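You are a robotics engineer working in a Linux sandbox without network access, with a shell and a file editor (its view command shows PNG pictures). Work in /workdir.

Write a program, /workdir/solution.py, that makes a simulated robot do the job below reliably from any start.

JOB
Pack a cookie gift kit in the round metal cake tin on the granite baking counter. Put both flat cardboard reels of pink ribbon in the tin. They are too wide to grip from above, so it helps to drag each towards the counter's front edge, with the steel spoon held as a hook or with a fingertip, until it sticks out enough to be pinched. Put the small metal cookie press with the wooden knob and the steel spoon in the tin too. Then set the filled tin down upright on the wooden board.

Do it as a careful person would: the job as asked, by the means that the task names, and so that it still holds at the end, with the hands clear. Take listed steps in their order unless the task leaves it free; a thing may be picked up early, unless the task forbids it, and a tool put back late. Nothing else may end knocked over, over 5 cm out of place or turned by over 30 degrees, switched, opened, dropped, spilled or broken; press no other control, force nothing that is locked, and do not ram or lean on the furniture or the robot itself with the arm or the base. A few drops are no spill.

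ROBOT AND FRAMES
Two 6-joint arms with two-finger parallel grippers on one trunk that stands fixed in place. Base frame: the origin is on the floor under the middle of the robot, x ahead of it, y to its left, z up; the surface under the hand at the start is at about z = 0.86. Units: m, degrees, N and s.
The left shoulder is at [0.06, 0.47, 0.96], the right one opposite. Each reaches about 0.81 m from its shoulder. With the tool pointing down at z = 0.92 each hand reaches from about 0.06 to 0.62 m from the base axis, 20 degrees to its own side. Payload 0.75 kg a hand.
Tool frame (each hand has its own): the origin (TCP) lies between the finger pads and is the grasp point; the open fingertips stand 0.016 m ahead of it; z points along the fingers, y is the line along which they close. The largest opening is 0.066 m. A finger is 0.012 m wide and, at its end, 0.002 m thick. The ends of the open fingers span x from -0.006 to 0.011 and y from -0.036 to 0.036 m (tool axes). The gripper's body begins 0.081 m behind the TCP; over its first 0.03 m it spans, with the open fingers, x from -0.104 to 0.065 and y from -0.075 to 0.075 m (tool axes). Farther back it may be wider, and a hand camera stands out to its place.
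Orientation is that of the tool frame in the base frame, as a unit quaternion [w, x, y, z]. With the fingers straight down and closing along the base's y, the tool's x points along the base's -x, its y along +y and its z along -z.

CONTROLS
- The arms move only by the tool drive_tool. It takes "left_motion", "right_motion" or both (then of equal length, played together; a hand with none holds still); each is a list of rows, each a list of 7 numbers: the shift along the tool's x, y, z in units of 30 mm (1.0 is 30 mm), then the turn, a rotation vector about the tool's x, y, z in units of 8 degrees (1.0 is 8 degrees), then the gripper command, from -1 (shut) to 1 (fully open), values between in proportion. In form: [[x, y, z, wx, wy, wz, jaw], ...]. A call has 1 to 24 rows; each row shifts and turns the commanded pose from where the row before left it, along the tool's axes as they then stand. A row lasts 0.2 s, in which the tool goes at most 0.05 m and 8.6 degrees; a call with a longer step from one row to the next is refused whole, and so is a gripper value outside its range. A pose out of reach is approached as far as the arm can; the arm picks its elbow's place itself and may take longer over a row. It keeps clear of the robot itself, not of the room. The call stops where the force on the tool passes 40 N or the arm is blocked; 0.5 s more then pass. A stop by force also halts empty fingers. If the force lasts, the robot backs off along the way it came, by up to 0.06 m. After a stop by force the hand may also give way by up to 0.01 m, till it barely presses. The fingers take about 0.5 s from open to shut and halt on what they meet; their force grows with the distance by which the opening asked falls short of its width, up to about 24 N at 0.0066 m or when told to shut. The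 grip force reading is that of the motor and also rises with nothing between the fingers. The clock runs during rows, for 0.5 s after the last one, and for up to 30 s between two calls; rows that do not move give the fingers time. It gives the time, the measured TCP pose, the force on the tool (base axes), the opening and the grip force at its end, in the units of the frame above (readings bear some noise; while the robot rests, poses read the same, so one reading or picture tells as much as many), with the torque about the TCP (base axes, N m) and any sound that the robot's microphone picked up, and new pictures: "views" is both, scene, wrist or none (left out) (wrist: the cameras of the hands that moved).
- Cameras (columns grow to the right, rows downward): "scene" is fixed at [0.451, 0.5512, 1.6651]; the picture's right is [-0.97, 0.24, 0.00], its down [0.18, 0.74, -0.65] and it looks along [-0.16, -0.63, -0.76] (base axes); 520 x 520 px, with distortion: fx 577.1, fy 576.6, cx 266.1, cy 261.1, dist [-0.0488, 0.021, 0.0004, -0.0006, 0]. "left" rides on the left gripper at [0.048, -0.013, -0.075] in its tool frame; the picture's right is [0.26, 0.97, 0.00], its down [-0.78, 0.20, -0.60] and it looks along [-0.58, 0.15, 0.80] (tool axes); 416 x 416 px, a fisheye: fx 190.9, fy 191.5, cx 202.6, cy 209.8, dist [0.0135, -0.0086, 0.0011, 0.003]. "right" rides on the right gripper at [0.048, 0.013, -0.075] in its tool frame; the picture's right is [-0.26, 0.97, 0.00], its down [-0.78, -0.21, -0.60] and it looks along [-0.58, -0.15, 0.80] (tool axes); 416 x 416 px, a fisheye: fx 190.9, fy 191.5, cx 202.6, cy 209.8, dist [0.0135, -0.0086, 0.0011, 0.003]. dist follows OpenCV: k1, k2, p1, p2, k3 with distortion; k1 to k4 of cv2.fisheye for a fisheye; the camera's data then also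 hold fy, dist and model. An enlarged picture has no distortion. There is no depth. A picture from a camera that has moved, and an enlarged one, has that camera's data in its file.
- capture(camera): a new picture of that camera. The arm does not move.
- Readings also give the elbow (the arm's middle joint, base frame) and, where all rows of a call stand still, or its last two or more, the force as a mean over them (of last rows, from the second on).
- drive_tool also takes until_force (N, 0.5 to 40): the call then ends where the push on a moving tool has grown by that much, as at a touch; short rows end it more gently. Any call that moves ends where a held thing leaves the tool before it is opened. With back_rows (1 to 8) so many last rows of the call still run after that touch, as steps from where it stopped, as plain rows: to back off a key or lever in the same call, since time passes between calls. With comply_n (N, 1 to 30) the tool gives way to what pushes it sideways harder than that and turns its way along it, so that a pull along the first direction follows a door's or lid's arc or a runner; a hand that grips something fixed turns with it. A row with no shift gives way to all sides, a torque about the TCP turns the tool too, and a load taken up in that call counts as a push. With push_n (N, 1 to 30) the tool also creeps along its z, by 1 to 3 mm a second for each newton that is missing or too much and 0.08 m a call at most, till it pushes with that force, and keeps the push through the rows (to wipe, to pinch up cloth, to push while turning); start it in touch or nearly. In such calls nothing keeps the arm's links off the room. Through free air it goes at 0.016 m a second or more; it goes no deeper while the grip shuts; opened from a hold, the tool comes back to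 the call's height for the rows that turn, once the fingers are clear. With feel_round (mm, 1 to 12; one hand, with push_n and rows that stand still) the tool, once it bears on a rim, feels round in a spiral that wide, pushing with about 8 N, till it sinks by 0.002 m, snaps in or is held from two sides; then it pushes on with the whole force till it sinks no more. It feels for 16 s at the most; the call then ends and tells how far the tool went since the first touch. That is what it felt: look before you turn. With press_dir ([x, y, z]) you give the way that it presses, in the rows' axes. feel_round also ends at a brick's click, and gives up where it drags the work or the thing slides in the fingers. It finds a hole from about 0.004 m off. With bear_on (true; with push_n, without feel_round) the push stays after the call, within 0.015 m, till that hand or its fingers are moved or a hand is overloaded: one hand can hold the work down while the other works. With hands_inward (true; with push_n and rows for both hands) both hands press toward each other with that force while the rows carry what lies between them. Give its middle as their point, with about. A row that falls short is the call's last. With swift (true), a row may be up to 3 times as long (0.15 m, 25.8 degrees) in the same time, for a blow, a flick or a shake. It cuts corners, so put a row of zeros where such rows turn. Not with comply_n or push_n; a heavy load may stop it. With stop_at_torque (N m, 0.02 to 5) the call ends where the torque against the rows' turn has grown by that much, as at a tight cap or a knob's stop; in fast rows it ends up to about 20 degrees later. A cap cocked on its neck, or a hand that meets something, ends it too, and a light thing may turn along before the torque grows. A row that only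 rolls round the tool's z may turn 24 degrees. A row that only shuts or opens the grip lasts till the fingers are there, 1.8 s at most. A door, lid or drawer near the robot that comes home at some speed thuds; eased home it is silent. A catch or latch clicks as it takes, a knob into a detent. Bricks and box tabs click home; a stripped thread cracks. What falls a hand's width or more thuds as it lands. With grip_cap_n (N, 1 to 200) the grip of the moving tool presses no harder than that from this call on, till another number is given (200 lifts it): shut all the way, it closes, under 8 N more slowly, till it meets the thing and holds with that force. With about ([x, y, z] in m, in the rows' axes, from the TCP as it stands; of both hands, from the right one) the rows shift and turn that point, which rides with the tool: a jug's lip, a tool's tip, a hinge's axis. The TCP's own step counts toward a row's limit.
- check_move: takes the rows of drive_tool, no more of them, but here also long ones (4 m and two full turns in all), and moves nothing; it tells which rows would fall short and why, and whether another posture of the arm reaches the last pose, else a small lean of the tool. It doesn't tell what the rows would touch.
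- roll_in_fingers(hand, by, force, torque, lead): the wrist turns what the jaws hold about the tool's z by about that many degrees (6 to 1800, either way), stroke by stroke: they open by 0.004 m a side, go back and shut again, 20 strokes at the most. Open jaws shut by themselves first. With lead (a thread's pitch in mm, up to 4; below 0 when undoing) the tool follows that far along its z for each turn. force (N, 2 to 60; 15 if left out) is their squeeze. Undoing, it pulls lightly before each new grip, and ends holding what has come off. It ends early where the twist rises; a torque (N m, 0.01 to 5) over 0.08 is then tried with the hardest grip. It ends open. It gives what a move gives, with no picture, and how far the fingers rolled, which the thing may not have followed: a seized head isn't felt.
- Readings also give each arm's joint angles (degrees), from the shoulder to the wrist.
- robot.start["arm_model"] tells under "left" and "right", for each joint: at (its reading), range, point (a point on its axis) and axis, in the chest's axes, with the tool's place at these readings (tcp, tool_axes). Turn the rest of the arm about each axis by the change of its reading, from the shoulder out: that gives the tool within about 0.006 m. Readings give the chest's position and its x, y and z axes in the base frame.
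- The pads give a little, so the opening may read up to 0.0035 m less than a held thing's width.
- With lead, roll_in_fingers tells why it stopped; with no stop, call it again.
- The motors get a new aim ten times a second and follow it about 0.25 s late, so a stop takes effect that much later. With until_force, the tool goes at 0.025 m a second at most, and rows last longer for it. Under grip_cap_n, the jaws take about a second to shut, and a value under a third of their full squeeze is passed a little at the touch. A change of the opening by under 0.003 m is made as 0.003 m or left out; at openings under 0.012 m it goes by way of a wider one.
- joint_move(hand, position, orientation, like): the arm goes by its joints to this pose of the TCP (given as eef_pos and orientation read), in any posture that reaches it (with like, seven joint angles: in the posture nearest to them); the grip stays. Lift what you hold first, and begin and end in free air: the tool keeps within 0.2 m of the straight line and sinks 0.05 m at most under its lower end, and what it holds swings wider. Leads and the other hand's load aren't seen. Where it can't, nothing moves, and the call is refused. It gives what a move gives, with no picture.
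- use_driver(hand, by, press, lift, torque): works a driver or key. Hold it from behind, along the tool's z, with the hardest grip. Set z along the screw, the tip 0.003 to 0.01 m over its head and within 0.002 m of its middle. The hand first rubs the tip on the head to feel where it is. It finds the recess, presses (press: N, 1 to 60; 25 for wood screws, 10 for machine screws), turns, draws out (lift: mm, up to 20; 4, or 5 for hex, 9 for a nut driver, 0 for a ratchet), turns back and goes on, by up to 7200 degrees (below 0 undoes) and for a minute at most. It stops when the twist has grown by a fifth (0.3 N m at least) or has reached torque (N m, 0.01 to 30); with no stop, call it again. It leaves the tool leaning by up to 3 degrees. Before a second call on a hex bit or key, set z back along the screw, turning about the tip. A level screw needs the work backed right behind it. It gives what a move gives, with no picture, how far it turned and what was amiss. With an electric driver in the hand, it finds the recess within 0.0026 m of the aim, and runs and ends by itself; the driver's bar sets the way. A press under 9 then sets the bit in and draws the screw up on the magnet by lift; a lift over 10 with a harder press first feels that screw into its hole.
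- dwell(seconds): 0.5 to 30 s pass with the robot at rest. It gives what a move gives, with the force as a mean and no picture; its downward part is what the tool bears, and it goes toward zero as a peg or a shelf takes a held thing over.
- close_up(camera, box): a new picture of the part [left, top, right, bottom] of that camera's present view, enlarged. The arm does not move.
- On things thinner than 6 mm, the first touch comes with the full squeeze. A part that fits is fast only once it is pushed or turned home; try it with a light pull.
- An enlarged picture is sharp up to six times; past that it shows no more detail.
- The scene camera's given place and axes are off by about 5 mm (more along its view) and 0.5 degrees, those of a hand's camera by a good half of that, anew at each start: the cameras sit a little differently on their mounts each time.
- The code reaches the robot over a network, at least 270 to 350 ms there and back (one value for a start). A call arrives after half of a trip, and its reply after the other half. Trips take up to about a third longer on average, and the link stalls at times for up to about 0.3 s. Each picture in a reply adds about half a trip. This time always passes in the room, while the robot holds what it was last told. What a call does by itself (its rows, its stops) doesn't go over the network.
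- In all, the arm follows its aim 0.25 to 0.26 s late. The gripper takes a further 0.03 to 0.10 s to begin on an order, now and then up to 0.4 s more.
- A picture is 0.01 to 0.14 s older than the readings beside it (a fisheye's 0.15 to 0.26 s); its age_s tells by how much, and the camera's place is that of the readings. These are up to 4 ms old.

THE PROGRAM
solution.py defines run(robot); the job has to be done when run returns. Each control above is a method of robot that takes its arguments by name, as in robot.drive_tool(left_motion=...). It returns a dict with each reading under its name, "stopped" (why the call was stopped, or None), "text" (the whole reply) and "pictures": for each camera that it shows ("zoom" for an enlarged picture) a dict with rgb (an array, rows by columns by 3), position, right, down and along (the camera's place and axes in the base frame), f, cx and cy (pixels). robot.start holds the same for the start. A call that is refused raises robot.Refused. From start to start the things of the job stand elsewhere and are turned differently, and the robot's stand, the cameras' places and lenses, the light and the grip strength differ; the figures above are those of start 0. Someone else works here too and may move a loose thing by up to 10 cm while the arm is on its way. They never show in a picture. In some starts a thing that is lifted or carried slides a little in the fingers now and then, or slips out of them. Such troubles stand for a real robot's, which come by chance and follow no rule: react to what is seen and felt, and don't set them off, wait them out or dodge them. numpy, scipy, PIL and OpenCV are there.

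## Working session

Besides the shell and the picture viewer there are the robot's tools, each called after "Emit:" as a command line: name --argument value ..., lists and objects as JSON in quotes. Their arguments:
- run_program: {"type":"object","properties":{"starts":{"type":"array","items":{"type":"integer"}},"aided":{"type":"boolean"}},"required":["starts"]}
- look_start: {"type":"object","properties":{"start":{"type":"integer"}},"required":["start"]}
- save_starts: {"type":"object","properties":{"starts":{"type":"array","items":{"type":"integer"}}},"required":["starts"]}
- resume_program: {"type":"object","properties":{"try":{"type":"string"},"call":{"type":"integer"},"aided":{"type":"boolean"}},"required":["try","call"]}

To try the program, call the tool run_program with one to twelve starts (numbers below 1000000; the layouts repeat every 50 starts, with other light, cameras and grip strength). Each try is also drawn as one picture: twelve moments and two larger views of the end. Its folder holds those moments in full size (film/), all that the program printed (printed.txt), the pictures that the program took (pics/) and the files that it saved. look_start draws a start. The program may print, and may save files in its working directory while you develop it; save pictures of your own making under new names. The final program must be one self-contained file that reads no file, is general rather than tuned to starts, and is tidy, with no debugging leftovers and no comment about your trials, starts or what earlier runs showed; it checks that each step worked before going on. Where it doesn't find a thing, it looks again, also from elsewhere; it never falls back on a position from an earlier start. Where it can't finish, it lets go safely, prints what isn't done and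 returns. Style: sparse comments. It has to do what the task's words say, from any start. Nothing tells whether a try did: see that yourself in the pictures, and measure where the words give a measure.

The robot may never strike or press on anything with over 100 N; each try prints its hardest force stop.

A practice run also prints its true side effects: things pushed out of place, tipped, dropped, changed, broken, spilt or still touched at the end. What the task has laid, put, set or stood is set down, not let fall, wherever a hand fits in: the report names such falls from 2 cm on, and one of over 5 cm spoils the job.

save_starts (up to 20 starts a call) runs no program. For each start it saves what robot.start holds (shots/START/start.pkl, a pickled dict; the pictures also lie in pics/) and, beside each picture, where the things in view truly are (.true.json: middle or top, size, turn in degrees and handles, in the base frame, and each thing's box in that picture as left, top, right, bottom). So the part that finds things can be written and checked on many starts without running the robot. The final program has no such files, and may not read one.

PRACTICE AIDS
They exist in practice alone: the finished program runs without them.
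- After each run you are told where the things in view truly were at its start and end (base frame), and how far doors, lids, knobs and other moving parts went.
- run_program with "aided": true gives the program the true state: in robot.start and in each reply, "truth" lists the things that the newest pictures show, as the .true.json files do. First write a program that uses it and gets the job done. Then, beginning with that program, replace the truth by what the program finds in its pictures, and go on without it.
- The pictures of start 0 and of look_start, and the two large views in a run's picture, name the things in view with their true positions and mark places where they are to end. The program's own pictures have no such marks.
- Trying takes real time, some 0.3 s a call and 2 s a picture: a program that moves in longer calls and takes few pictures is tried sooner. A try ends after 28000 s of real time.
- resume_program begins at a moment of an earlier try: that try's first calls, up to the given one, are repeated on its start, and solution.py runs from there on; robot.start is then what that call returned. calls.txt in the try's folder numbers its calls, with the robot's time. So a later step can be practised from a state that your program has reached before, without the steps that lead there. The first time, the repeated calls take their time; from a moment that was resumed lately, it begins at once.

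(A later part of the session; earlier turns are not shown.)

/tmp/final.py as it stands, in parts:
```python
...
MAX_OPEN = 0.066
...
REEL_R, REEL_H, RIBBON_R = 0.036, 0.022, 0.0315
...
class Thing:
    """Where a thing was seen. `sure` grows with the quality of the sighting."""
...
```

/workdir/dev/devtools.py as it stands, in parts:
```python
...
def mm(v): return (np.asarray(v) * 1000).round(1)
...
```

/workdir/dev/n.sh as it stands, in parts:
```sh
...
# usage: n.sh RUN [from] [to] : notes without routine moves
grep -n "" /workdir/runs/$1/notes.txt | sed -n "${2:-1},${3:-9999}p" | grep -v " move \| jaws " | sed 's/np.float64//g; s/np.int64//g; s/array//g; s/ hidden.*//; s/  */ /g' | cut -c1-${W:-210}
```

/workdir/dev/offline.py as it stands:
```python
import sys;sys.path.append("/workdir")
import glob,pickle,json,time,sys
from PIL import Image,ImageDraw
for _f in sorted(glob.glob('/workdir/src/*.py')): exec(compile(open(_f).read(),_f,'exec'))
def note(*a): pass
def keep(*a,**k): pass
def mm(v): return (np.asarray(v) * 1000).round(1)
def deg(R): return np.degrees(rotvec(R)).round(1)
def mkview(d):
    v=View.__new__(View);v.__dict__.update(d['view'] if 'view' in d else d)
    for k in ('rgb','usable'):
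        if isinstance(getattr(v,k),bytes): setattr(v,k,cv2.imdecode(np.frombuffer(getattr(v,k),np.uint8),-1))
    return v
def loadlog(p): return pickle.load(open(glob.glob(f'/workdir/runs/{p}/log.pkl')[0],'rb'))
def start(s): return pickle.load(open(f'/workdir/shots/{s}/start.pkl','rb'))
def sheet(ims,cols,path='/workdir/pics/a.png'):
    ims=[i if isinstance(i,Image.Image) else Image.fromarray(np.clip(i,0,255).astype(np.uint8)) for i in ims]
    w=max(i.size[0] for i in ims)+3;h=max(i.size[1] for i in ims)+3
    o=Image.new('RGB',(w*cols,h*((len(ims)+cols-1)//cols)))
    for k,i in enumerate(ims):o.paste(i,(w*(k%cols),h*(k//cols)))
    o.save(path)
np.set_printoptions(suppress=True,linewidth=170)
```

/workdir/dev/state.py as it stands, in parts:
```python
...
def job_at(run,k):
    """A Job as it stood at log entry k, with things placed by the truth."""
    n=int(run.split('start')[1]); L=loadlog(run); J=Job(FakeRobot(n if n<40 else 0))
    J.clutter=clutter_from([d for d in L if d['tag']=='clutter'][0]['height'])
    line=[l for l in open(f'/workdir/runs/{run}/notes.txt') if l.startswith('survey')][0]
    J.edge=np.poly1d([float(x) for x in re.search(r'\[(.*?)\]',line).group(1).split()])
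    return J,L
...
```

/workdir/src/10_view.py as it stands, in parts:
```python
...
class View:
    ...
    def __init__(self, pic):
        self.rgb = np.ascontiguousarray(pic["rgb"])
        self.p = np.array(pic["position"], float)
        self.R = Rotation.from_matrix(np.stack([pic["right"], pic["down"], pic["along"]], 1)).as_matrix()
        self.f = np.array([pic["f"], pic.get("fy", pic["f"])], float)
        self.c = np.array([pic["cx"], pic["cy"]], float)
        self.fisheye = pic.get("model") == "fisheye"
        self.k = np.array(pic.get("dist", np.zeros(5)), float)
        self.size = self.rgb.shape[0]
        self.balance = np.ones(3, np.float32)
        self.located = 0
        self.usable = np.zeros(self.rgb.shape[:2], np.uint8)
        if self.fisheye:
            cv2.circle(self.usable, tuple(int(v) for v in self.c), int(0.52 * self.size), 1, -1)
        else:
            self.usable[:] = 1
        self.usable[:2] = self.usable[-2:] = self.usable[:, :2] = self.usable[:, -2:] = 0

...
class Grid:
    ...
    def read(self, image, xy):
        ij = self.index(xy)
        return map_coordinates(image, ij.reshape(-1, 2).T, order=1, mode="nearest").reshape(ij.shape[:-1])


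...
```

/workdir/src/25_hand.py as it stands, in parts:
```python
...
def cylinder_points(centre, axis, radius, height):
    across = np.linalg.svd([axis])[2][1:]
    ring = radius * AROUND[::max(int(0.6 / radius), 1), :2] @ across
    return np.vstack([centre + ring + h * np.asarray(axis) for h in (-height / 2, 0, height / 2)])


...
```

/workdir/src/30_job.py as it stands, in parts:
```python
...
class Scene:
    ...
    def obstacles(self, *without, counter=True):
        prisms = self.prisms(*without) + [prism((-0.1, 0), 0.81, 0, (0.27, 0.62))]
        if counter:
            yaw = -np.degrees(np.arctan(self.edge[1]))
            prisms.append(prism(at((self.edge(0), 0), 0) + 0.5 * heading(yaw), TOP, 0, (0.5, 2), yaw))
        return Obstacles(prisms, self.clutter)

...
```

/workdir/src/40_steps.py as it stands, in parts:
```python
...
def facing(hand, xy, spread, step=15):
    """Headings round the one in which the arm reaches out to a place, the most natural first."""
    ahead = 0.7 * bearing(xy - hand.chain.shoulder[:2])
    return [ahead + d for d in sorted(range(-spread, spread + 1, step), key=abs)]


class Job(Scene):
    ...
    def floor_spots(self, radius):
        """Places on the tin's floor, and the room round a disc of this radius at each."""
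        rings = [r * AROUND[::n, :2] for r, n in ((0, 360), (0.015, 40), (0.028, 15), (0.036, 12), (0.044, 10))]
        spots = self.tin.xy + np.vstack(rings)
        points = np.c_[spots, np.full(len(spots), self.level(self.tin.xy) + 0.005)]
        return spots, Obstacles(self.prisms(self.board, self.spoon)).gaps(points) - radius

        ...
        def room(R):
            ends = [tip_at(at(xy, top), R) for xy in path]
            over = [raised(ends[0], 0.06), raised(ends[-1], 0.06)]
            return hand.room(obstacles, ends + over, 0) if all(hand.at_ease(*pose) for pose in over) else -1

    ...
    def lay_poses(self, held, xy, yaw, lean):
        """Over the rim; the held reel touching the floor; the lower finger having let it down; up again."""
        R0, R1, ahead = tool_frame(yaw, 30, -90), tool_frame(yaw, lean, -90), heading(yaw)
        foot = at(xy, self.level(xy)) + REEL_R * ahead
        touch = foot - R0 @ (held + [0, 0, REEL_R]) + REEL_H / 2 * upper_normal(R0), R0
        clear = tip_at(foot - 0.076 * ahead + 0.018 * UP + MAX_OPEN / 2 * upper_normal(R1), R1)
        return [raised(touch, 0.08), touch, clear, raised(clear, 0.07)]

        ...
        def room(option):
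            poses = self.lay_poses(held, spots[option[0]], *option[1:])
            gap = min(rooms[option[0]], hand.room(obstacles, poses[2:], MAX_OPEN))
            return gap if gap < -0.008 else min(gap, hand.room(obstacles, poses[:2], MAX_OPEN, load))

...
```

```bash
cd /workdir && for s in 84 85; do echo == $s; grep -n "" runs/031_start$s/notes.txt | grep "survey\|=====\|INJ\|TROUBLE\|MOVED\|:carry\|:press \(left\|right\)\|STOPPED" | tail -n +9 | head -24 | sed 's/np.float64//g; s/np.float32//g; s/array//g; s/  */ /g; s/[()]//g' | cut -c1-290; done; grep -n "" runs/031_start84/notes.txt | grep -B8 -A3 "STOPPED" | grep -v "  seen" | sed 's/np.float64//g; s/array//g; s/ hidden.*//; s/  */ /g' | cut -c1-190; cat dev/state.py
```

```text
== 84
81:===== both reels in the tin
101:===== both reels in the tin
135:===== both reels in the tin
153:===== both reels in the tin
197:INJECTED 'reel', 3 [ 0.275 -0.263 0.978] 0.0
199:TROUBLE the right hand has lost its load
214:survey [0.01 0.223] ['tin', [ 0.4809, -0.1426], 0.26, 0, 'board', [0.4505, 0.145 ], 1.5, 0, 'press', [0.392 , 0.0078], 0.28, 0, 'spoon', [0.3025, 0.0587], 0.86, -181, 'reel', [ 0.5071, -0.172 ], 0.21, 0, 'reel', [ 0.3304, -0.304 ], 0.26, 0]
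215:===== both reels in the tin
230:===== both reels in the tin
267:right STOPPED stopped in row 11 right hand: the force on the tool passed its limit at 40 N the readings are from after the stop; the commanded pose is now the measured one [-0.6 -0.4 0. ] 0.0659 ['stopped', 'stopped in row 11 right hand: the force on the tool passed its limit at 40 N t
269:TROUBLE the right arm stopped: stopped in row 11 right hand: the force on the tool passed its limit at 40 N the readings are from after the stop; the commanded pose is now the measured one
286:survey [0.01 0.223] ['tin', [ 0.481 , -0.1402], 0.2, 0, 'board', [0.4505, 0.145 ], 1.49, 0, 'press', [0.3919, 0.0079], 0.28, 0, 'spoon', [0.3025, 0.0587], 0.88, -181, 'reel', [ 0.5081, -0.1746], 0.16, 0, 'reel', [ 0.5065, -0.1035], 0.16, 0]
287:===== the press in the tin
289:press right 10 21
303:INJECTED 'press', 1 [ 0.394 -0.002 0.957] 0.0
305:TROUBLE the right hand has lost its load
323:survey [0.01 0.223] ['tin', [ 0.4812, -0.1404], 0.19, 0, 'board', [0.4505, 0.145 ], 1.49, 0, 'press', [0.3885, 0.0065], 0.29, 0, 'spoon', [0.302 , 0.0581], 0.84, 180, 'reel', [ 0.5084, -0.1746], 0.15, 0, 'reel', [ 0.5064, -0.1036], 0.15, 0]
324:===== the press in the tin
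326:press right 10 21
357:===== the spoon in the tin
358:carry right -141.94900157383742, 90, 0 [ 0.46 -0.04] 0
379:INJECTED 'tin', 1 [ 0.4 -0.124 0.931] 0.0025
392:===== the spoon in the tin
393:TROUBLE the spoon is out of reach
== 85
132:===== both reels in the tin
154:===== both reels in the tin
195:INJECTED 'reel', 3 [ 0.22 -0.086 0.95 ] 0.0
197:TROUBLE the right hand has lost its load
216:survey [-0.002 0.218] ['tin', [ 0.4775, -0.0845], 0.22, 0, 'board', [0.445, 0.205], 1.51, 0, 'press', [0.3862, 0.0655], 0.36, 0, 'spoon', [0.2954, 0.1152], 0.84, 181, 'reel', [ 0.5083, -0.1134], 0.18, 0, 'reel', [ 0.2534, -0.0475], 0.26, 0]
217:===== both reels in the tin
238:===== both reels in the tin
273:===== the press in the tin
292:press right 26 21
307:INJECTED 'press', 1 [ 0.323 -0.041 0.949] 0.0
309:TROUBLE the right hand has lost its load
328:survey [-0.002 0.218] ['tin', [ 0.478 , -0.0826], 0.23, 0, 'board', [0.445, 0.205], 1.52, 0, 'press', [0.3672, 0.0276], 0.32, 0, 'spoon', [0.2945, 0.1156], 0.91, 181, 'reel', [ 0.5095, -0.1117], 0.14, 0, 'reel', [ 0.49 , -0.0409], 0.14, 0]
329:===== the press in the tin
333:press right 18 21
366:===== the spoon in the tin
367:carry right -137.1926195495346, 90, 0 [0.33 0. ] 0
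390:INJECTED 'tin', 1 [ 0.354 -0.109 0.932] 0.0029
404:===== the spoon in the tin
405:TROUBLE the spoon is out of reach
422:survey [-0.002 0.218] ['tin', [0.3188, 0.0146], 0.21, 0, 'board', [0.445, 0.205], 1.51, 0, 'press', [0.2686, 0.0122], 0.25, 0, 'spoon', [0.2945, 0.1149], 0.85, 180, 'reel', [ 0.3602, -0.003 ], 0.28, 0, 'reel', [0.3186, 0.052 ], 0.22, 0]
423:===== the spoon in the tin
424:TROUBLE the spoon is out of reach
441:survey [-0.002 0.218] ['tin', [0.3185, 0.0146], 0.22, 0, 'board', [0.445, 0.205], 1.52, 0, 'press', [0.2686, 0.0121], 0.24, 0, 'spoon', [0.2945, 0.1149], 0.91, 180, 'reel', [ 0.3601, -0.003 ], 0.27, 0, 'reel', [0.3187, 0.0522], 0.22, 0]
442:===== the spoon in the tin
259:right look 45 62 pos [ 0.4642 -0.1093 1.0091] surprise [ 0.6 -0.4 0.9] [-0.2 0.3 0.3]
262:held [ 3.7 0. 32.4]
263:right move [ 0.463 -0.1061 0.9978] err [ 1.6 -0.7 0.8] [ 0.3 0.1 -0.3] F [2.6 1.6 6.2] w 0.0221 20.8
264:right move [ 0.463 -0.1061 0.9398] err [1.1 0.3 0.8] [-0.1 0.4 -0.1] F [2.3 1.7 5.7] w 0.0221 20.5
265:right move [ 0.463 -0.1061 0.9278] err [-0.5 -0.3 -0.7] [-0.1 -0.1 -0.1] F [2.5 0.8 6.5] w 0.0221 20.6
266:right jaws 0.066 w 0.0659 0.0 pos [ 0.4616 -0.1055 0.925 ] F [-2.8 -2.7 3.3]
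267:right STOPPED stopped in row 11 (right hand): the force on the tool passed its limit at 40 N (the readings are from after the stop); the commanded pose is now the measured one [-0.6 -0.4
268:right move [ 0.4479 -0.1216 0.9025] err [5.7 7.9 8.9] [ 6.4 -7. -0.1] F [-0.6 -0.4 0. ] w 0.0659 0.0
269:TROUBLE the right arm stopped: stopped in row 11 (right hand): the force on the tool passed its limit at 40 N (the readings are from after the stop); the commanded pose is now the measur
270:right jaws 0.0839 w 0.0659 0.1 pos [ 0.4538 -0.1137 0.9116] F [-0.7 -1.3 0.9]
exec(open('/workdir/dev/offline.py').read())
class FakeRobot:
    def __init__(s,n): s.start=start(n)
def clutter_from(height):
    c=Clutter.__new__(Clutter); c.grid=Grid(0.1,0.8,-0.6,0.5,0.01); c.height=height
    c.distance=(distance_transform_edt(np.arange(46)>=height[...,None])-0.5)*0.01
    return c
def truth_of(n):
    out={}
    for f in glob.glob(f'/workdir/shots/{n}/pics/*.true.json'):
        for t in json.load(open(f))['things']:
            out.setdefault(t['name'],[])
            if 'centre' in t and not any(apart(t['centre'],u['centre'])<0.01 for u in out[t['name']]): out[t['name']].append(t)
    return out
import re
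def job_at(run,k):
    """A Job as it stood at log entry k, with things placed by the truth."""
    n=int(run.split('start')[1]); L=loadlog(run); J=Job(FakeRobot(n if n<40 else 0))
    J.clutter=clutter_from([d for d in L if d['tag']=='clutter'][0]['height'])
    line=[l for l in open(f'/workdir/runs/{run}/notes.txt') if l.startswith('survey')][0]
    J.edge=np.poly1d([float(x) for x in re.search(r'\[(.*?)\]',line).group(1).split()])
    return J,L
def put(hand,d):
    hand.q=d['q']; hand.read_p,hand.read_R=d['read']; hand.width=d['width']
    hand.rest_p=d['pose'][0]-hand.read_p; hand.rest_R=d['pose'][1]@hand.read_R.T
```

```bash
cd /workdir && grep -n "" runs/031_start82/notes.txt | grep -A26 "INJECTED ('reel" | grep -v "  seen" | sed 's/np.float64//g; s/array//g; s/ hidden.*//; s/  */ /g' | cut -c1-150 | head -24; grep -n "^lay\|^held" runs/031_start84/notes.txt | cut -c1-80; echo; grep -h "^held" runs/0[12][0-9]_*/notes.txt | tr -d '[]' | awk '{print int($4+0.5)}' | sort -n | uniq -c | tr '\n' ';'; grep -n "right look" runs/031_start82/notes.txt | sed -n 8,16p | cut -c1-60
```

```text
57:INJECTED ('reel', 1) [ 0.216 -0.043 0.922] 0.0219
58:right move [ 0.2769 -0.0434 0.9308] err [-60.9 0.2 -9. ] [-0.5 0.4 0.1] F [ 1.5 -3.9 -2.6] w 0.0219 33.4
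59:right look 11 195 pos [ 0.2172 -0.0433 0.9216] surprise [ 0.9 -0.3 -0.7] [ 0.2 -0.2 -0.1]
60:held [ 1.8 0. 50.4]
61:lay (np.int64(0), 25.99322619944559, 10) 13.6
62:right move [ 0.4846 -0.147 1.0233] err [-2.7 1.1 -2.8] [0.4 0.8 0.3] F [-14.7 -14.1 -7.1] w 0.0219 33.0
63:right look 12 107 pos [ 0.4819 -0.1456 1.0185] surprise [-1. -0.1 -2.3] [-0.2 0. -0.2]
66:held [ 1.6 0. 49. ]
67:right move [ 0.4855 -0.1462 1.0121] err [1.7 0.2 1.3] [-0.2 -0.1 0.1] F [2.4 3.2 6.6] w 0.0219 33.1
68:right move [ 0.4855 -0.1462 1.0121] err [ 0.7 0.1 -0.2] [-0. 0.4 -0. ] F [ 7.1 7.3 -0.5] w 0.0219 33.2
69:right move [ 0.4855 -0.1462 0.9541] err [-0.1 -0.2 0.8] [0. 0.1 0.3] F [2.1 1.9 7.2] w 0.0219 33.1
70:right move [ 0.4855 -0.1462 0.9421] err [ 0.5 -0.8 1.2] [0.1 0. 0.1] F [4.6 2.4 7.4] w 0.0219 33.4
71:right jaws 0.066 w 0.066 0.1 pos [ 0.4853 -0.1472 0.9412] F [ 1.4 -0.5 5.3]
72:right move [ 0.4729 -0.1508 0.9025] err [ 8.5 3.5 36. ] [ 2.8 -4. -0.2] F [-13.4 -14.5 16.7] w 0.066 0.5
73:right move [ 0.4729 -0.1508 0.9725] err [-0.5 0.6 -1.7] [-0. -0. -0.2] F [-17. -17. -5.2] w 0.066 0.1
74:right move [ 0.4565 -0.1406 1.0166] err [ 0.6 0.1 -4.6] [-0.3 0.2 -0.6] F [-1.5 -0.4 -8.8] w 0.066 0.1
75:right look 13 97 pos [ 0.4573 -0.1423 1.013 ] surprise [ 0.3 -1.9 -0.3] [0.6 0.2 0.2]
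78:right move [ 0.4363 -0.1867 1.0922] err [-1.5 -1.7 1.9] [-0. 0.1 0.3] F [17. 13.7 9.9] w 0.066 0.1
79:right look 14 105 pos [ 0.436 -0.1888 1.0945] surprise [ 1.5 -0.1 0. ] [-0.1 0.2 -0. ]
83:TROUBLE the reel is not to be seen
44:lay (np.int64(0), 26.531500200502073, 10) 13.6
103:lay (np.int64(0), 26.515126873436202, 10) 13.6
114:held [ 1.2  0.  34.3]
115:lay (np.int64(0), 26.515126873436202, 10) 13.6
119:held [ 1.5  0.  31.2]
184:lay (np.int64(45), 44.15769759808597, 10) 1.5
195:held [ 3.6  0.  39.4]
196:lay (np.int64(45), 44.15769759808597, 10) 1.5
245:lay (np.int64(45), 44.145440973212274, 10) 1.5
256:held [ 1.8  0.  36.4]
257:lay (np.int64(45), 44.145440973212274, 10) 1.5
262:held [ 3.7  0.  32.4]

      1 29;      6 30;      9 31;     24 32;     31 33;     52 34;     48 35;     42 36;     45 37;     29 38;     18 39;     16 40;     11 41;      6 42;      2 43;      2 44;      3 45;      1 46;      1 74;59:right look 11 195 pos [ 0.2172 -0.0433  0.9216] surprise 
63:right look 12 107 pos [ 0.4819 -0.1456  1.0185] surprise 
75:right look 13 97 pos [ 0.4573 -0.1423  1.013 ] surprise [
79:right look 14 105 pos [ 0.436  -0.1888  1.0945] surprise 
95:right look 18 196 pos [ 0.3614 -0.2996  1.0759] surprise 
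97:right look 19 170 pos [ 0.4716 -0.181   1.0584] surprise 
99:right look 20 160 pos [ 0.3437 -0.0787  1.081 ] surprise 
104:right look 21 184 pos [ 0.34   -0.1955  0.9575] surprise
111:right look 22 184 pos [ 0.3424 -0.1921  0.8935] surprise
```

```bash
cd /workdir && cat > dev/lay.py <<'E'
exec(open('/workdir/dev/state.py').read())
Jb,L=job_at('031_start84',0)
Jb.tin=Thing([0.4809,-0.1426]); Jb.board=Thing([0.45,0.145]); Jb.press=Thing([0.392,0.0078]); Jb.spoon=Thing([0.3025,0.0587],1,180)
Jb.reels=[Thing([0.5071,-0.172])]
hand=Jb.right; held=np.array([0.0018,0,0.0364]); spots,rooms=Jb.floor_spots(REEL_R)
obst=Jb.obstacles(counter=False); load=cylinder_points(held,[0,1,0],REEL_R,REEL_H)
for i in np.argsort(-rooms)[:6]:
    out=[]
    for yaw in facing(hand,spots[i],75):
        for lean in (30,20,10):
            P=Jb.lay_poses(held,spots[i],yaw,lean)
            out.append((mm(hand.room(obst,P[2:],MAX_OPEN)),mm(hand.room(obst,P[:2],MAX_OPEN,load)),round(yaw),lean))
    print(i,spots[i].round(3),mm(rooms[i]),[tuple(float(x) for x in o) for o in out if min(o[:2])>0][:9])
E
python3 dev/lay.py; grep -h "^lay" runs/02[0-9]_*/notes.txt | awk '{print $NF}' | sort -n | uniq -c | tr '\n' ';'
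```

```text
45 [ 0.457 -0.116] 3.4 [(0.3, 4.5, 29.0, 10.0), (1.5, 2.1, 44.0, 10.0)]
44 [ 0.463 -0.111] 3.0 [(1.5, 3.1, 29.0, 10.0)]
46 [ 0.452 -0.121] 2.9 [(1.6, 1.3, 59.0, 10.0)]
81 [ 0.438 -0.135] 2.6 []
76 [ 0.459 -0.104] 2.6 []
82 [ 0.437 -0.143] 2.6 []
     72 1.5;      2 12.2;     70 13.6;
```

```bash
cd /workdir && wc -l src/*.py && cat src/40_steps.py
```

```text
   102 src/00_head.py
   201 src/10_view.py
   400 src/15_find.py
    60 src/17_room.py
    57 src/20_arm.py
   350 src/25_hand.py
   279 src/30_job.py
   659 src/40_steps.py
  2108 total


# ---------------------------------------------------------------- the job

def raised(pose, by):
    return pose[0] + by * UP, pose[1]


def backed(pose, by):
    return pose[0] - by * pose[1][:, 2], pose[1]


def tip_at(point, R):
    return point - R @ FINGERTIP, R


def upper_normal(R):
    return R[:, 1] * np.sign(R[2, 1])


def facing(hand, xy, spread, step=15):
    """Headings round the one in which the arm reaches out to a place, the most natural first."""
    ahead = 0.7 * bearing(xy - hand.chain.shoulder[:2])
    return [ahead + d for d in sorted(range(-spread, spread + 1, step), key=abs)]


class Job(Scene):
    OVERHANG = 0.024
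    HELD = np.array([0.004, 0.0, 0.037])
    SAG = 7

    def close_on(self, hand, pose, opening, before):
        hand.set_jaws(opening)
        hand.reach(*before)
        hand.follow([pose], 0.008)
        hand.set_jaws(0)

    def take(self, hand, pose, points, *moving):
        """Count the points as the hand's load; if the step fails, it goes back to this pose."""
        def put_back():
            self.move(hand, *raised(pose, 0.03), *moving)
            hand.follow([pose], 0.006)

        hand.load, hand.put_back = (points - pose[0]) @ pose[1], put_back

    def let_go(self, hand, pose, opening, rise=0.075):
        hand.load = None
        hand.set_jaws(opening, 3)
        hand.follow([raised(pose, rise)], 0.012)
        hand.set_jaws(MAX_OPEN)

    def withdraw(self, hand):
        """Set down whatever is still held, and get the hand clear."""
        put_back, hand.put_back = hand.put_back, None
        if hand.load is not None and hand.width > 0.0003:
            if put_back:
                put_back()
            else:
                p, R = hand.pose()
                with contextlib.suppress(Trouble):
                    hand.follow([(p + (TOP - (p + hand.load @ R.T)[:, 2].min()) * UP, R)], 0.006, until_force=12)
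        hand.load, pose = None, hand.pose()
        if pose[0][2] < TOP + 0.11:
            hand.set_jaws(hand.width + 0.018, 2)
            pose = backed(pose, 0.035 * (pose[1][2, 2] > -0.6))
            ways = [hand.aside(pose, TOP + 0.11 - pose[0][2], back) for back in (0, 0.015, 0.03, 0.06)]
            hand.follow([pose, next((way for way in ways if hand.at_ease(*way)), ways[-1])], 0.012)
        hand.set_jaws(MAX_OPEN)

    def check_hold(self, hand, name, least, most):
        if not least < hand.width < most or hand.squeeze < 10:
            raise Trouble("the %s is not in the fingers" % name)

    def over_tin(self, hand, plan):
        """Bring the load to the first pose of a plan that is made for the tin as it stands then."""
        for _ in range(4):
            poses = plan()
            if poses is None:
                raise Trouble("no room in the tin")
            xy = self.tin.xy
            self.go(hand, *poses[0])
            try:
                self.confirm(hand, self.tin)
                return [(p + at(self.tin.xy - xy, 0), R) for p, R in poses]
            except Moved:
                self.find_again(hand, self.tin)
        raise Trouble("the tin keeps moving")

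    def floor_spots(self, radius):
        """Places on the tin's floor, and the room round a disc of this radius at each."""
        rings = [r * AROUND[::n, :2] for r, n in ((0, 360), (0.015, 40), (0.028, 15), (0.036, 12), (0.044, 10))]
        spots = self.tin.xy + np.vstack(rings)
        points = np.c_[spots, np.full(len(spots), self.level(self.tin.xy) + 0.005)]
        return spots, Obstacles(self.prisms(self.board, self.spoon)).gaps(points) - radius

    def counter_spots(self, radius, *without):
        """Places on the counter, and the room round a disc of this radius at each."""
        points = Grid(0.3, 0.56, -0.34, 0.12, 0.01).points(TOP + 0.005).reshape(-1, 3)
        gaps = self.obstacles(*without, counter=False).gaps(points)
        return points[:, :2], np.minimum(gaps, points[:, 0] - self.edge(points[:, 1])) - radius

    # ---- reels

    def overhang(self, xy):
        return self.edge(xy[1]) + REEL_R - xy[0]

    def pinch_pose(self, xy, R):
        """The pose that has the lower finger just under an overhanging reel and clear of the counter."""
        rim = at(xy, TOP) - REEL_R * unit(at(R[:, 2], 0))
        depth = min((self.edge(rim[1]) - rim[0] - 0.005) / R[0, 2], 0.024)
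        return rim + R @ ([0, 0, depth] - FINGERTIP) + 0.024 * upper_normal(R), R

    def pinch_room(self, reel, xy, R):
        pose = self.pinch_pose(xy, R)
        if not self.right.at_ease(*pose):
            return -1
        return self.right.room(self.obstacles(reel, counter=False), (pose, backed(pose, 0.04)), 0.064)

    def pinch_frame(self, reel, xy, lean=66):
        frames = [tool_frame(yaw, lean, -90) for yaw in (0, -10, 10, -20, 20, -30)]
        return choose(frames, lambda R: self.pinch_room(reel, xy, R), 0.012, 0.002)

    def slide_gap(self, obstacles, path):
        """How close a reel comes to other things along a path, not counting how close it lies at the start."""
        points = np.vstack([np.linspace(a, b, 12) for a, b in zip(path, path[1:])])
        gaps = obstacles.gaps(np.c_[points, np.full(len(points), self.level(path[0]) + 0.004)]) - REEL_R
        gone = np.linalg.norm(points - path[0], axis=1)
        return float((gaps + np.maximum(0.008 - gaps[0] - 0.2 * gone, 0)).min())

    def way_to_edge(self, reel):
        """The cost and path of the best slide that leaves the reel where it can be pinched."""
        obstacles, best = self.obstacles(reel, counter=False), (np.inf, None)
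        for y in reel.xy[1] + np.arange(-0.2, 0.201, 0.02):
            goal = np.array([self.edge(y) + REEL_R - self.OVERHANG, y])
            R = self.pinch_frame(reel, goal)
            if R is None:
                continue
            awkward = 12 * max(0.012 - self.pinch_room(reel, goal, R), 0) + 0.1 * abs(R[1, 2])
            corners = [[]] + [[np.array([max(reel.xy[0] + dx, self.edge(y) + 0.03), y])] for dx in (0, -0.03, 0.03)]
            for corner in corners:
                path = [reel.xy, *corner, goal]
                cost = np.linalg.norm(np.diff(path, axis=0), axis=1).sum() + 0.02 * len(corner) + awkward
                cost += 25 * max(0.01 - self.slide_gap(obstacles, path), 0)
                best = min(best, (cost, path), key=lambda b: b[0])
        return best

    def fingertip_frame(self, reel, path):
        hand, obstacles, top = self.right, self.obstacles(reel), self.level(reel.xy) + REEL_H

        def room(R):
            ends = [tip_at(at(xy, top), R) for xy in path]
            over = [raised(ends[0], 0.06), raised(ends[-1], 0.06)]
            return hand.room(obstacles, ends + over, 0) if all(hand.at_ease(*pose) for pose in over) else -1

        frames = [tool_frame(yaw, lean, roll) for lean in (0, 12, 24, 35) for roll in (0, -90)
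                  for yaw in ((0, 30, -30, 60) if lean == 0 else facing(hand, reel.xy, 40, 20))]
        return choose(frames, room, 0.01, 0.003)

    def under_fingertip(self, reel):
        """Whether the reel still lies where it was; in the hand's shadow, only its colour may show."""
        xy = reel.xy
        if reel in self.observe(self.right):
            return apart(reel.xy, xy) < 0.012
        rgb, _, seen = self.view.colours(at(xy, self.level(xy) + REEL_H) + 0.024 * AROUND[:, None])
        return (hues(rgb[seen])[0] > 0.12).sum() > 0.8 * seen.sum()

    def slide(self, reel, path):
        """Drag a reel along a path with the tip of the shut fingers pressed on it."""
        hand, top = self.right, self.level(reel.xy) + REEL_H
        behind = np.array([0.0 if self.in_tin(reel.xy) else 0.01, 0])
        R = self.fingertip_frame(reel, [xy + behind for xy in path])
        if R is None:
            raise Trouble("no room for a fingertip on the reel")

        def tip(xy, height):
            return tip_at(at(xy + behind, top + height), R)

        self.go(hand, *tip(reel.xy, 0.06))
        self.confirm(hand, reel)
        hand.set_jaws(0)
        start = reel.xy
        hand.reach(*tip(start, 0.009))
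        hand.follow([tip(start, -0.004)], 0.006)
        if self.in_tin(start) or self.under_fingertip(reel):
            hand.follow([tip(xy + start - reel.xy, -0.004) for xy in (reel.xy, *path[1:])], 0.008)
            p, R = hand.pose()
            reel.xy, reel.sure = (p + R @ FINGERTIP)[:2] - behind, 0
        else: note("NOT UNDER THE FINGERTIP")  #DEV
        here = hand.pose()
        hand.follow([raised(here, 0.012), raised(here, 0.06)], 0.012)
        hand.set_jaws(MAX_OPEN)
        if reel not in self.observe(hand):
            self.find_again(hand, reel)

    def pinch(self, reel):
        hand = self.right
        R = self.pinch_frame(reel, reel.xy)
        self.go(hand, *raised(backed(self.pinch_pose(reel.xy, R), 0.05), 0.045))
        self.confirm(hand, reel, 0.005)
        pose = self.pinch_pose(reel.xy, R)
        self.close_on(hand, pose, 0.064, backed(pose, 0.03))
        self.check_hold(hand, "reel", 0.015, 0.04)
        self.reels.remove(reel)
        hand.load, hand.put_back = cylinder_points(self.HELD, [0, 1, 0], REEL_R, REEL_H), self.lay_aside
        ways = [(pose[0] + [inward, 0, 0.05], R) for inward in (0.06, 0.04, 0.02, 0)]
        obstacles = self.obstacles()
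        inward = next((way for way in ways if hand.gap(obstacles, *way, load=hand.load) > 0.015), ways[-1])
        hand.follow([raised(pose, 0.045), inward], 0.012)

    def held_reel(self, view):
        hand = self.right
        self.check_hold(hand, "reel", 0.015, 0.03)
        middle = find_held_reel(view, hand)
        note("held", None if middle is None else mm(middle))  #DEV
        if middle is None:
            raise Trouble("the reel is not in the fingers")
        hand.load = cylinder_points(middle, [0, 1, 0], REEL_R, REEL_H)
        return middle

    def lay_poses(self, held, xy, yaw, lean):
        """Over the rim; the held reel touching the floor; the lower finger having let it down; up again."""
        R0, R1, ahead = tool_frame(yaw, 30, -90), tool_frame(yaw, lean, -90), heading(yaw)
        foot = at(xy, self.level(xy)) + REEL_R * ahead
        touch = foot - R0 @ (held + [0, 0, REEL_R]) + REEL_H / 2 * upper_normal(R0), R0
        clear = tip_at(foot - 0.076 * ahead + 0.018 * UP + MAX_OPEN / 2 * upper_normal(R1), R1)
        return [raised(touch, 0.08), touch, clear, raised(clear, 0.07)]

    def plan_lay(self, held, spots, rooms):
        hand, obstacles = self.right, self.obstacles(counter=False)
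        load = cylinder_points(held, [0, 1, 0], REEL_R, REEL_H)

        def room(option):
            poses = self.lay_poses(held, spots[option[0]], *option[1:])
            gap = min(rooms[option[0]], hand.room(obstacles, poses[2:], MAX_OPEN))
            return gap if gap < -0.008 else min(gap, hand.room(obstacles, poses[:2], MAX_OPEN, load))

        options = [(i, yaw, lean) for i in np.argsort(-rooms)[:20]
                   for yaw in facing(hand, spots[i], 75) for lean in (30, 20, 10)]
        best = choose(options, room, 0.012, -0.008)
        note("lay", best, best and mm(room(best)))  #DEV
        return best and self.lay_poses(held, spots[best[0]], *best[1:])

    def let_down(self, touch, clear, away):
        """Stand the held reel on its far edge, and let it down along the lower finger."""
        hand = self.right
        hand.reach(*raised(touch, 0.07))
        hand.reach(*raised(touch, 0.012), 0.012)
        hand.follow([touch], 0.006)
        self.check_hold(hand, "reel", 0.015, 0.035)
        hand.load = None
        hand.set_jaws(MAX_OPEN, 6)
        hand.follow([clear], 0.004)
        hand.follow([away], 0.015)

    def lay_aside(self):
        poses = self.plan_lay(self.HELD, *self.counter_spots(REEL_R))
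        if poses is None:
            raise Trouble("no room on the counter")
        self.move(self.right, *poses[0])
        self.let_down(*poses[1:])

    def lay_in_tin(self):
        hand = self.right
        held = self.held_reel(hand.look())
        _, touch, clear, away = self.over_tin(hand, lambda: self.plan_lay(held, *self.floor_spots(REEL_R)))
        slid = touch[1] @ (self.held_reel(self.view) - held)
        self.let_down((touch[0] - slid, touch[1]), clear, away)
        reel = Thing(touch[0] + touch[1] @ (held + [0, 0, REEL_R]) - REEL_R * unit(at(touch[1][:, 2], 0)), 0)
        self.reels.append(reel)
        self.find_again(hand, reel)

    def make_room(self, radius):
        """Slide the reels in the tin to its wall, side by side, till a disc of this radius fits on the floor."""
        packed = [reel for reel in self.reels if self.in_tin(reel.xy)]
        across = heading(bearing(self.tin.xy - self.right.chain.shoulder[:2]) + 90)[:2]
        for reel in 2 * sorted(packed, key=lambda reel: apart(reel.xy, self.tin.xy)):
            if self.floor_spots(radius)[1].max() > 0.007:
                return
            obstacles = self.obstacles(reel, self.board, counter=False)

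            def cost(path):
                beside = [abs(apart(path[1], other.xy) - 2 * REEL_R - 0.002) for other in packed if other is not reel]
                place = min(beside, default=-abs((path[1] - self.tin.xy) @ across))
                return place + 0.2 * apart(*path) + 10 * max(-0.002 - self.slide_gap(obstacles, path), 0)

            paths = sorted(([reel.xy, self.tin.xy + (TIN_INSIDE - REEL_R) * way] for way in AROUND[::4, :2]), key=cost)
            path = next((path for path in paths[:15] if self.fingertip_frame(reel, path) is not None), None)
            if path and apart(*path) > 0.005:
                self.slide(reel, path)

    def pack_reel(self):
        ways = [(self.way_to_edge(reel), reel) for reel in self.reels if not self.in_tin(reel.xy)]
        (_, path), reel = min(ways, key=lambda way: way[0][0])
        note("slide", path and np.round(path, 4).tolist(), mm(self.overhang(reel.xy)))  #DEV
        if self.overhang(reel.xy) < 0.018 or self.pinch_frame(reel, reel.xy) is None:
            if path is None:
                raise Trouble("no way to the edge for a reel")
            return self.slide(reel, path)
        self.make_room(REEL_R)
        if self.plan_lay(self.HELD, *self.floor_spots(REEL_R)) is None:
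            if not self.bring_tin_near():
                raise Trouble("no room in the tin")
        else:
            self.pinch(reel)
            self.lay_in_tin()

    # ---- cookie press

    def knob_pose(self, xy, R):
        return tip_at(at(xy, self.support(xy) + 0.027) + 0.009 * R[:, 2], R)

    def plan_press_down(self, hand, lean, stacked, spare):
        """Poses over and on the roomiest place of the tin's floor or, if allowed, on a reel."""
        obstacles = self.obstacles(self.press, self.board, counter=False)
        spots, rooms = self.floor_spots(PRESS_R)
< truncated lines 326-368 >
...self.knob_pose(press.xy, R)
        self.close_on(hand, pose, 0.044, backed(pose, 0.03))
        self.check_hold(hand, "press", 0.01, 0.027)
        self.take(hand, pose, cylinder_points(at(press.xy, self.support(press.xy) + STAR_H / 2), UP, PRESS_R, STAR_H))
        self.press = None
        hand.follow([raised(pose, 0.03)], 0.01)
        _, down = self.over_tin(hand, lambda: self.plan_press_down(hand, lean, False, spare)
                                or self.plan_press_down(hand, lean, False, 5)
                                or self.plan_press_down(hand, lean, True, 5))
        self.check_hold(hand, "press", 0.01, 0.027)
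        hand.reach(*raised(down, 0.068))
        hand.reach(*raised(down, 0.028), 0.012)
        hand.follow([raised(down, -0.001)], 0.006)
        self.let_go(hand, down, 0.04)
        self.press = Thing(down[0] + down[1] @ (FINGERTIP - 0.009 * UP), 0)
        self.find_again(hand, self.press)

    # ---- spoon

    def spoon_pose(self, grip, middle, frame):
        """The tool's pose for a grip (place along the handle, lean, roll) on a spoon whose x axis runs to its bowl."""
        along, lean, roll = grip
        return tip_at(middle + frame @ [along, 0, -0.003], frame @ tool_frame(0, lean, roll))

    def spoon_rests(self):
        """Ways for the spoon to lie, with its handle on the rim and its bowl on the floor or a reel."""
        wall = Obstacles([prism(self.tin.xy, 2, TIN_R, hollow=True)])
        rests, outline, floor = [], spoon_outline(), self.level(self.tin.xy)
        for yaw, aside, inside in itertools.product(range(0, 360, 10), (0, -0.015, 0.015, -0.03, 0.03), (0.16, 0.148)):
            rim = at(self.tin.xy, floor + TIN_H - TIN_FLOOR + 0.002)
            rim += turn(UP, yaw) @ [-np.sqrt(TIN_R ** 2 - aside ** 2), aside, 0]
            bowl = rim + (inside - BOWL_L / 2) * heading(yaw)
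            under = [reel for reel in self.reels if apart(reel.xy, bowl) < 0.018]
            drop = rim[2] - 0.003 - floor - REEL_H * len(under)
            frame = turn(UP, yaw) @ turn([0, 1, 0], np.degrees(np.arcsin(drop / inside)))
            middle = rim + frame[:, 0] * (inside - SPOON_L / 2)
            points = middle + outline @ frame.T
            things = Obstacles(self.prisms(self.tin, self.board, self.spoon, *under) + [prism(self.tin.xy, 0)])
            rests.append((min(things.gaps(points).min(), wall.gaps(points[:12]).min()), middle, frame))
        return sorted(rests, key=lambda rest: -min(rest[0], 0.008) - 0.002 * rest[2][1, 0])

    def plan_spoon_down(self, hand, grip, rests, spare):
        obstacles = self.obstacles(self.spoon, self.board, counter=False)

        def room(rest):
            pose = self.spoon_pose(grip, *rest[1:])
            poses = pose, raised(pose, 0.075)
            return min(rest[0] + 0.003, hand.room(obstacles, poses, 0.022)) if hand.at_ease(*poses[1], spare) else -1

        best = choose(rests[:70], room, 0.008, 0.002)
        if best:
            note("spoon down", hand.name, grip, mm(best[0]), mm(room(best)), best[2][:, 0].round(2))  #DEV
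            pose = self.spoon_pose(grip, *best[1:])
            return [raised(pose, 0.075), pose, best[1:]]

    def spoon_pick(self, grip):
        spoon = self.spoon
        return self.spoon_pose(grip, at(spoon.xy, self.ground(spoon.xy) + 0.003), turn(UP, spoon.yaw))

    def plan_spoon(self, leans, spare):
        rests, under = self.spoon_rests(), [self.board] * self.on_board(self.spoon.xy)
        obstacles = self.obstacles(self.spoon, *under, counter=False)
        for lean, hand, along, roll in itertools.product(leans, self.hands[::-1], (0, -0.02, 0.018), (0, 180)):
            grip = along, lean, roll
            pose = self.spoon_pick(grip)
            if not hand.at_ease(*raised(pose, 0.025), spare):
                continue
            clear = hand.room(obstacles, (pose, backed(pose, 0.08)), 0.026) > 0.005
            if clear and self.plan_spoon_down(hand, grip, rests, spare):
                return hand, grip, spare

    def pack_spoon(self):
        leans = 0, 12, -12, 22, -22, 32, -32
        spoon, plan = self.spoon, self.plan_spoon(leans[:5], 22)
        if plan is None and self.bring_tin_near():
            return
        plan = plan or self.plan_spoon(leans, 15) or self.plan_spoon(leans, 9)
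        if plan is None:
            raise Trouble("the spoon is out of reach")
        hand, grip, spare = plan
        note("spoon", hand.name, grip, spare)  #DEV
        self.go(hand, *backed(self.spoon_pick(grip), 0.08))
        self.confirm(hand, spoon, 0.012)
        pose = self.spoon_pick(grip)
        hand.set_jaws(0.026)
        hand.reach(*backed(pose, 0.017))
        hand.touch_down(*pose)
        hand.set_jaws(0)
        self.take(hand, pose, at(spoon.xy, self.ground(spoon.xy) + 0.003) + spoon_outline() @ turn(UP, spoon.yaw).T)
        self.check_hold(hand, "spoon", 0.002, 0.014)
        self.spoon, self.spoon_taken = None, True
        hand.follow([raised(pose, 0.025)], 0.008)
        _, down, rest = self.over_tin(hand, lambda: self.plan_spoon_down(hand, grip, self.spoon_rests(), spare)
                                      or self.plan_spoon_down(hand, grip, self.spoon_rests(), 5))
        hand.reach(*raised(down, 0.065))
        hand.reach(*raised(down, 0.012), 0.012)
        hand.follow([raised(down, 0.001)], 0.006)
        self.check_hold(hand, "spoon", 0.002, 0.014)
        self.let_go(hand, down, 0.022)
        self.spoon = Thing(rest[0], 0, bearing(rest[1][:, 0]))
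        for height in (0.25, 0.31):
            self.look_down_on(hand, self.spoon, height)
            seen = find_spoon_in_tin(self.view, self.tin_foot())
            if seen:
                self.spoon = seen[0]
                return
        raise Trouble("the spoon does not show in the tin")

    # ---- tin

    def wall_pose(self, grip, xy, turned=0.0, tilt=0.0):
        """The tool's pose for a grip (bearing on the rim, way along it, lean) on the tin's wall."""
        side, way, lean = grip
        outward = heading(side + turned)
        point = at(xy, self.ground(xy) + TIN_H - RIM_OVER_TIP) + (TIN_R - 0.003) * outward
        return tip_at(point, turn(np.cross(UP, outward), tilt) @ tool_frame(side + turned + way, lean))

    def carry_poses(self, grip, goal, turned):
        """The tin sags in the fingers, so the hand tilts it up by as much."""
        height = max(self.ground(self.tin.xy), self.ground(goal)) + 0.024
        return [raised(self.wall_pose(grip, xy, angle, self.SAG), height - self.ground(xy))
                for xy, angle in ((self.tin.xy, 0), (goal, turned))]

    def plan_carry(self, hand, goals):
        """A grip on the tin's wall, a goal and a turn of the tin on the way there."""
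        near, far = self.obstacles(self.tin), self.obstacles(self.tin, self.board, *self.contents(), counter=False)
        toward = bearing(hand.chain.shoulder[:2] - self.tin.xy)
        sticks_out = np.zeros((0, 3))
        if self.spoon in self.contents():
            sticks_out = at(self.spoon.xy, self.level(self.tin.xy) + 0.07) - SPOON_L / 2 * heading([self.spoon.yaw])
        grips = []
        for lean, off, way in itertools.product((0, 15, -15, 25), sorted(range(-90, 91, 15), key=abs), (90, -90)):
            grip = toward + off, way, lean
            pose = self.wall_pose(grip, self.tin.xy)
            if hand.at_ease(*raised(pose, 0.04)) and hand.room(near, (pose, raised(pose, 0.06)), 0.024) > 0.002:
                grips.append((grip, (sticks_out - pose[0]) @ pose[1]))

        def room(option):
            (grip, load), goal, turned = option
            pose, way = self.wall_pose(grip, goal, turned), self.carry_poses(grip, goal, turned)
            gap = min(hand.room(far, (pose, *way), 0.024, load), hand.gap(far, *raised(pose, 0.06), 0.024))
            if gap < 0.006 or hand.route_gap(far, way, -0.5) <= -0.5:
                return -1
            # With the elbow nearly straight, the tin's weight and the friction read as a hard push.
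            return min(gap, 0.001 * (hand.joints(*way[0])[2] - 27))

        for goal in goals:
            plan = choose(itertools.product(grips[:24], [goal], (0, 30, -30, 60, -60, 90, -90)), room, 0.025, 0.008)
            if plan:
                return plan[0][0], goal, plan[2]

    def carry_tin(self, hand, grip, goal, turned):
        note("carry", hand.name, grip, goal, turned)  #DEV
        tin, planned = self.tin, self.tin.xy
        self.find_again(hand, tin)
        if apart(planned, tin.xy) > 0.012:
            raise Moved("the tin has moved")
        self.go(hand, *raised(self.wall_pose(grip, tin.xy), 0.06))
        self.confirm_wall(hand)
        pose = self.wall_pose(grip, tin.xy)
        self.close_on(hand, pose, 0.024, raised(pose, 0.045))
        self.check_hold(hand, "tin", 0.0003, 0.008)
        up = self.carry_poses(grip, goal, turned)[0]
        hand.load = (cylinder_points(self.tin_foot() + TIN_H / 2 * UP, UP, TIN_R, TIN_H) - pose[0]) @ pose[1]
        hand.put_back = lambda: hand.follow([up, pose], 0.008)
        note("bend", hand.q.round(0))  #DEV
        hand.reach(*up, 0.008, 0.004, 2)
        view, (p, R) = hand.look(), hand.pose()
        grip = grip[0], grip[1] - find_swing(view, p + R @ FINGERTIP, heading(grip[0])), grip[2]
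        over, down = self.carry_poses(grip, goal, turned)[1], self.wall_pose(grip, goal, turned)
        hand.reach(*over, 0.015)
        self.check_hold(hand, "tin", 0.0003, 0.008)
        foot = at(goal, self.ground(goal) + (over[0] - down[0])[2])
        if self.on_board(goal) and board_shows(hand.look(), self.board, foot) is False:
            raise Trouble("the board has moved")
        hand.trim[:] = 0
        hand.follow([raised(down, -0.001)], 0.005)
        self.let_go(hand, down, 0.024, 0.06)
        self.shift_tin(goal, turned)
        tin.sure = 0
        self.find_again(hand, tin)

    def confirm_wall(self, hand):
        xy = self.tin.xy
        self.observe(hand)
        if apart(xy, self.tin.xy) > 0.008:
            raise Moved("the tin has moved")

    def bring_tin_near(self):
        """Move the tin to where both hands reach it better. Returns whether there was such a place."""
        obstacles = self.obstacles(self.tin, *self.contents(), counter=False)
        spots, rooms = self.counter_spots(TIN_R, self.tin, *self.contents())

        def stretch(xy):
            return max(apart(xy, hand.chain.shoulder) for hand in self.hands) + 0.1 * apart(xy, self.tin.xy)

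        def clear(xy):
            gaps = obstacles.gaps(np.linspace(at(self.tin.xy, TOP + 0.02), at(xy, TOP + 0.02), 12)) - TIN_R
            return gaps.min() > min(gaps[0] - 0.002, 0.01)

        goals = [xy for xy in sorted(spots[rooms > 0.02], key=stretch)
                 if stretch(xy) < stretch(self.tin.xy) - 0.015 and clear(xy)]
        for hand in self.hands:
            plan = self.plan_carry(hand, goals[:12])
            if plan:
                self.carry_tin(hand, *plan)
                return True
        return False

    def board_axis(self):
        return heading(self.board.yaw)[:2] * np.sign(heading(self.board.yaw)[0])

    def see_board(self, hand):
        """Find the board again or, where the tin covers it, look at its near end."""
        if not self.on_board(self.tin.xy, -TIN_R):
            self.find_again(hand, self.board)
            return
        self.look_down_on(hand, Thing(self.board.xy - 0.13 * self.board_axis()), 0.23)
        if board_shows(self.view, self.board, self.tin_foot()) is False:
            raise Trouble("the board does not show under the tin")

    def set_tin_on_board(self):
        self.see_board(self.left)
        along = self.board_axis()
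        spots = [self.board.xy + a * along + b * along[::-1] * [-1, 1]
                 for b in (0, -0.01, 0.01) for a in (-0.016, -0.024)]
        rim = TIN_R * AROUND[::10] + [0, 0, TOP + TIN_H]
        goals = sorted(spots, key=lambda xy: -min(self.clutter.gaps(rim + at(xy, 0)).min(), 0.015))
        note("goals", np.round(goals[:3], 3).tolist(), [mm(self.clutter.gaps(rim + at(xy, 0)).min()) for xy in goals])  #DEV
        for hand in self.hands[::-1]:
            plan = self.plan_carry(hand, goals[:3])
            if plan:
                self.carry_tin(hand, *plan)
                self.see_board(hand)
                return
        if not self.bring_tin_near():
            raise Trouble("the tin cannot be carried to the board")

    # ---- the whole

    def open_steps(self):
        """What is left to do, in order: its name, and the step unless the thing for it is missing."""
        steps = []
        loose = [reel for reel in self.reels if not self.in_tin(reel.xy)]
        if loose or len(self.reels) < 2:
            steps.append(("both reels in the tin", loose and self.pack_reel))
        for name, thing, step in (("press", self.press, self.pack_press), ("spoon", self.spoon, self.pack_spoon)):
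            if thing not in self.contents():
                steps.append(("the %s in the tin" % name, thing and step))
        if not (self.tin and self.on_board(self.tin.xy, 0.045)):
            steps.append(("the tin on the board", self.tin and self.board and self.set_tin_on_board))
        return steps

    def attempt(self, action, hand):
        for _ in range(3):
            try:
                return action(hand)
            except (Trouble, self.robot.Refused) as trouble:
                print(trouble)

    def get_clear(self):
        for hand in self.hands:
            self.attempt(self.withdraw, hand)

    def work(self):
        """Take the open steps in order; after a mishap, or while a thing is missing, look everything over anew."""
        failures, known = collections.Counter(), False
        for _ in range(50):
            name = "a look round"
            try:
                if not known:
                    self.survey()
                    known = True
                name, step = next((s for s in self.open_steps() if s[1] and failures[s[0]] < 5), (None, None))
                if step is None:
                    return
                note("=====", name)  #DEV
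                step()
                known = self.complete()
            except Moved as news:
                print(news)
                note("MOVED", news)  #DEV
            except Exception as trouble:
                print("%s: %s" % (name, trouble))
                note("TROUBLE", trouble)  #DEV
                if not isinstance(trouble, Trouble): import traceback; traceback.print_exc(file=NOTES); print("CRASH")  #DEV
                failures[name] += 1
                known = False
                self.get_clear()
                if failures["a look round"] > 2:
                    return


def run(robot):
    job = Job(robot)
    job.work()
    job.get_clear()
    for hand in job.hands:
        job.attempt(job.park, hand)
    left = [name for name, _ in job.open_steps()]
    print("Not done: " + "; ".join(left) if left else "Done.")
    dump()  #DEV
```

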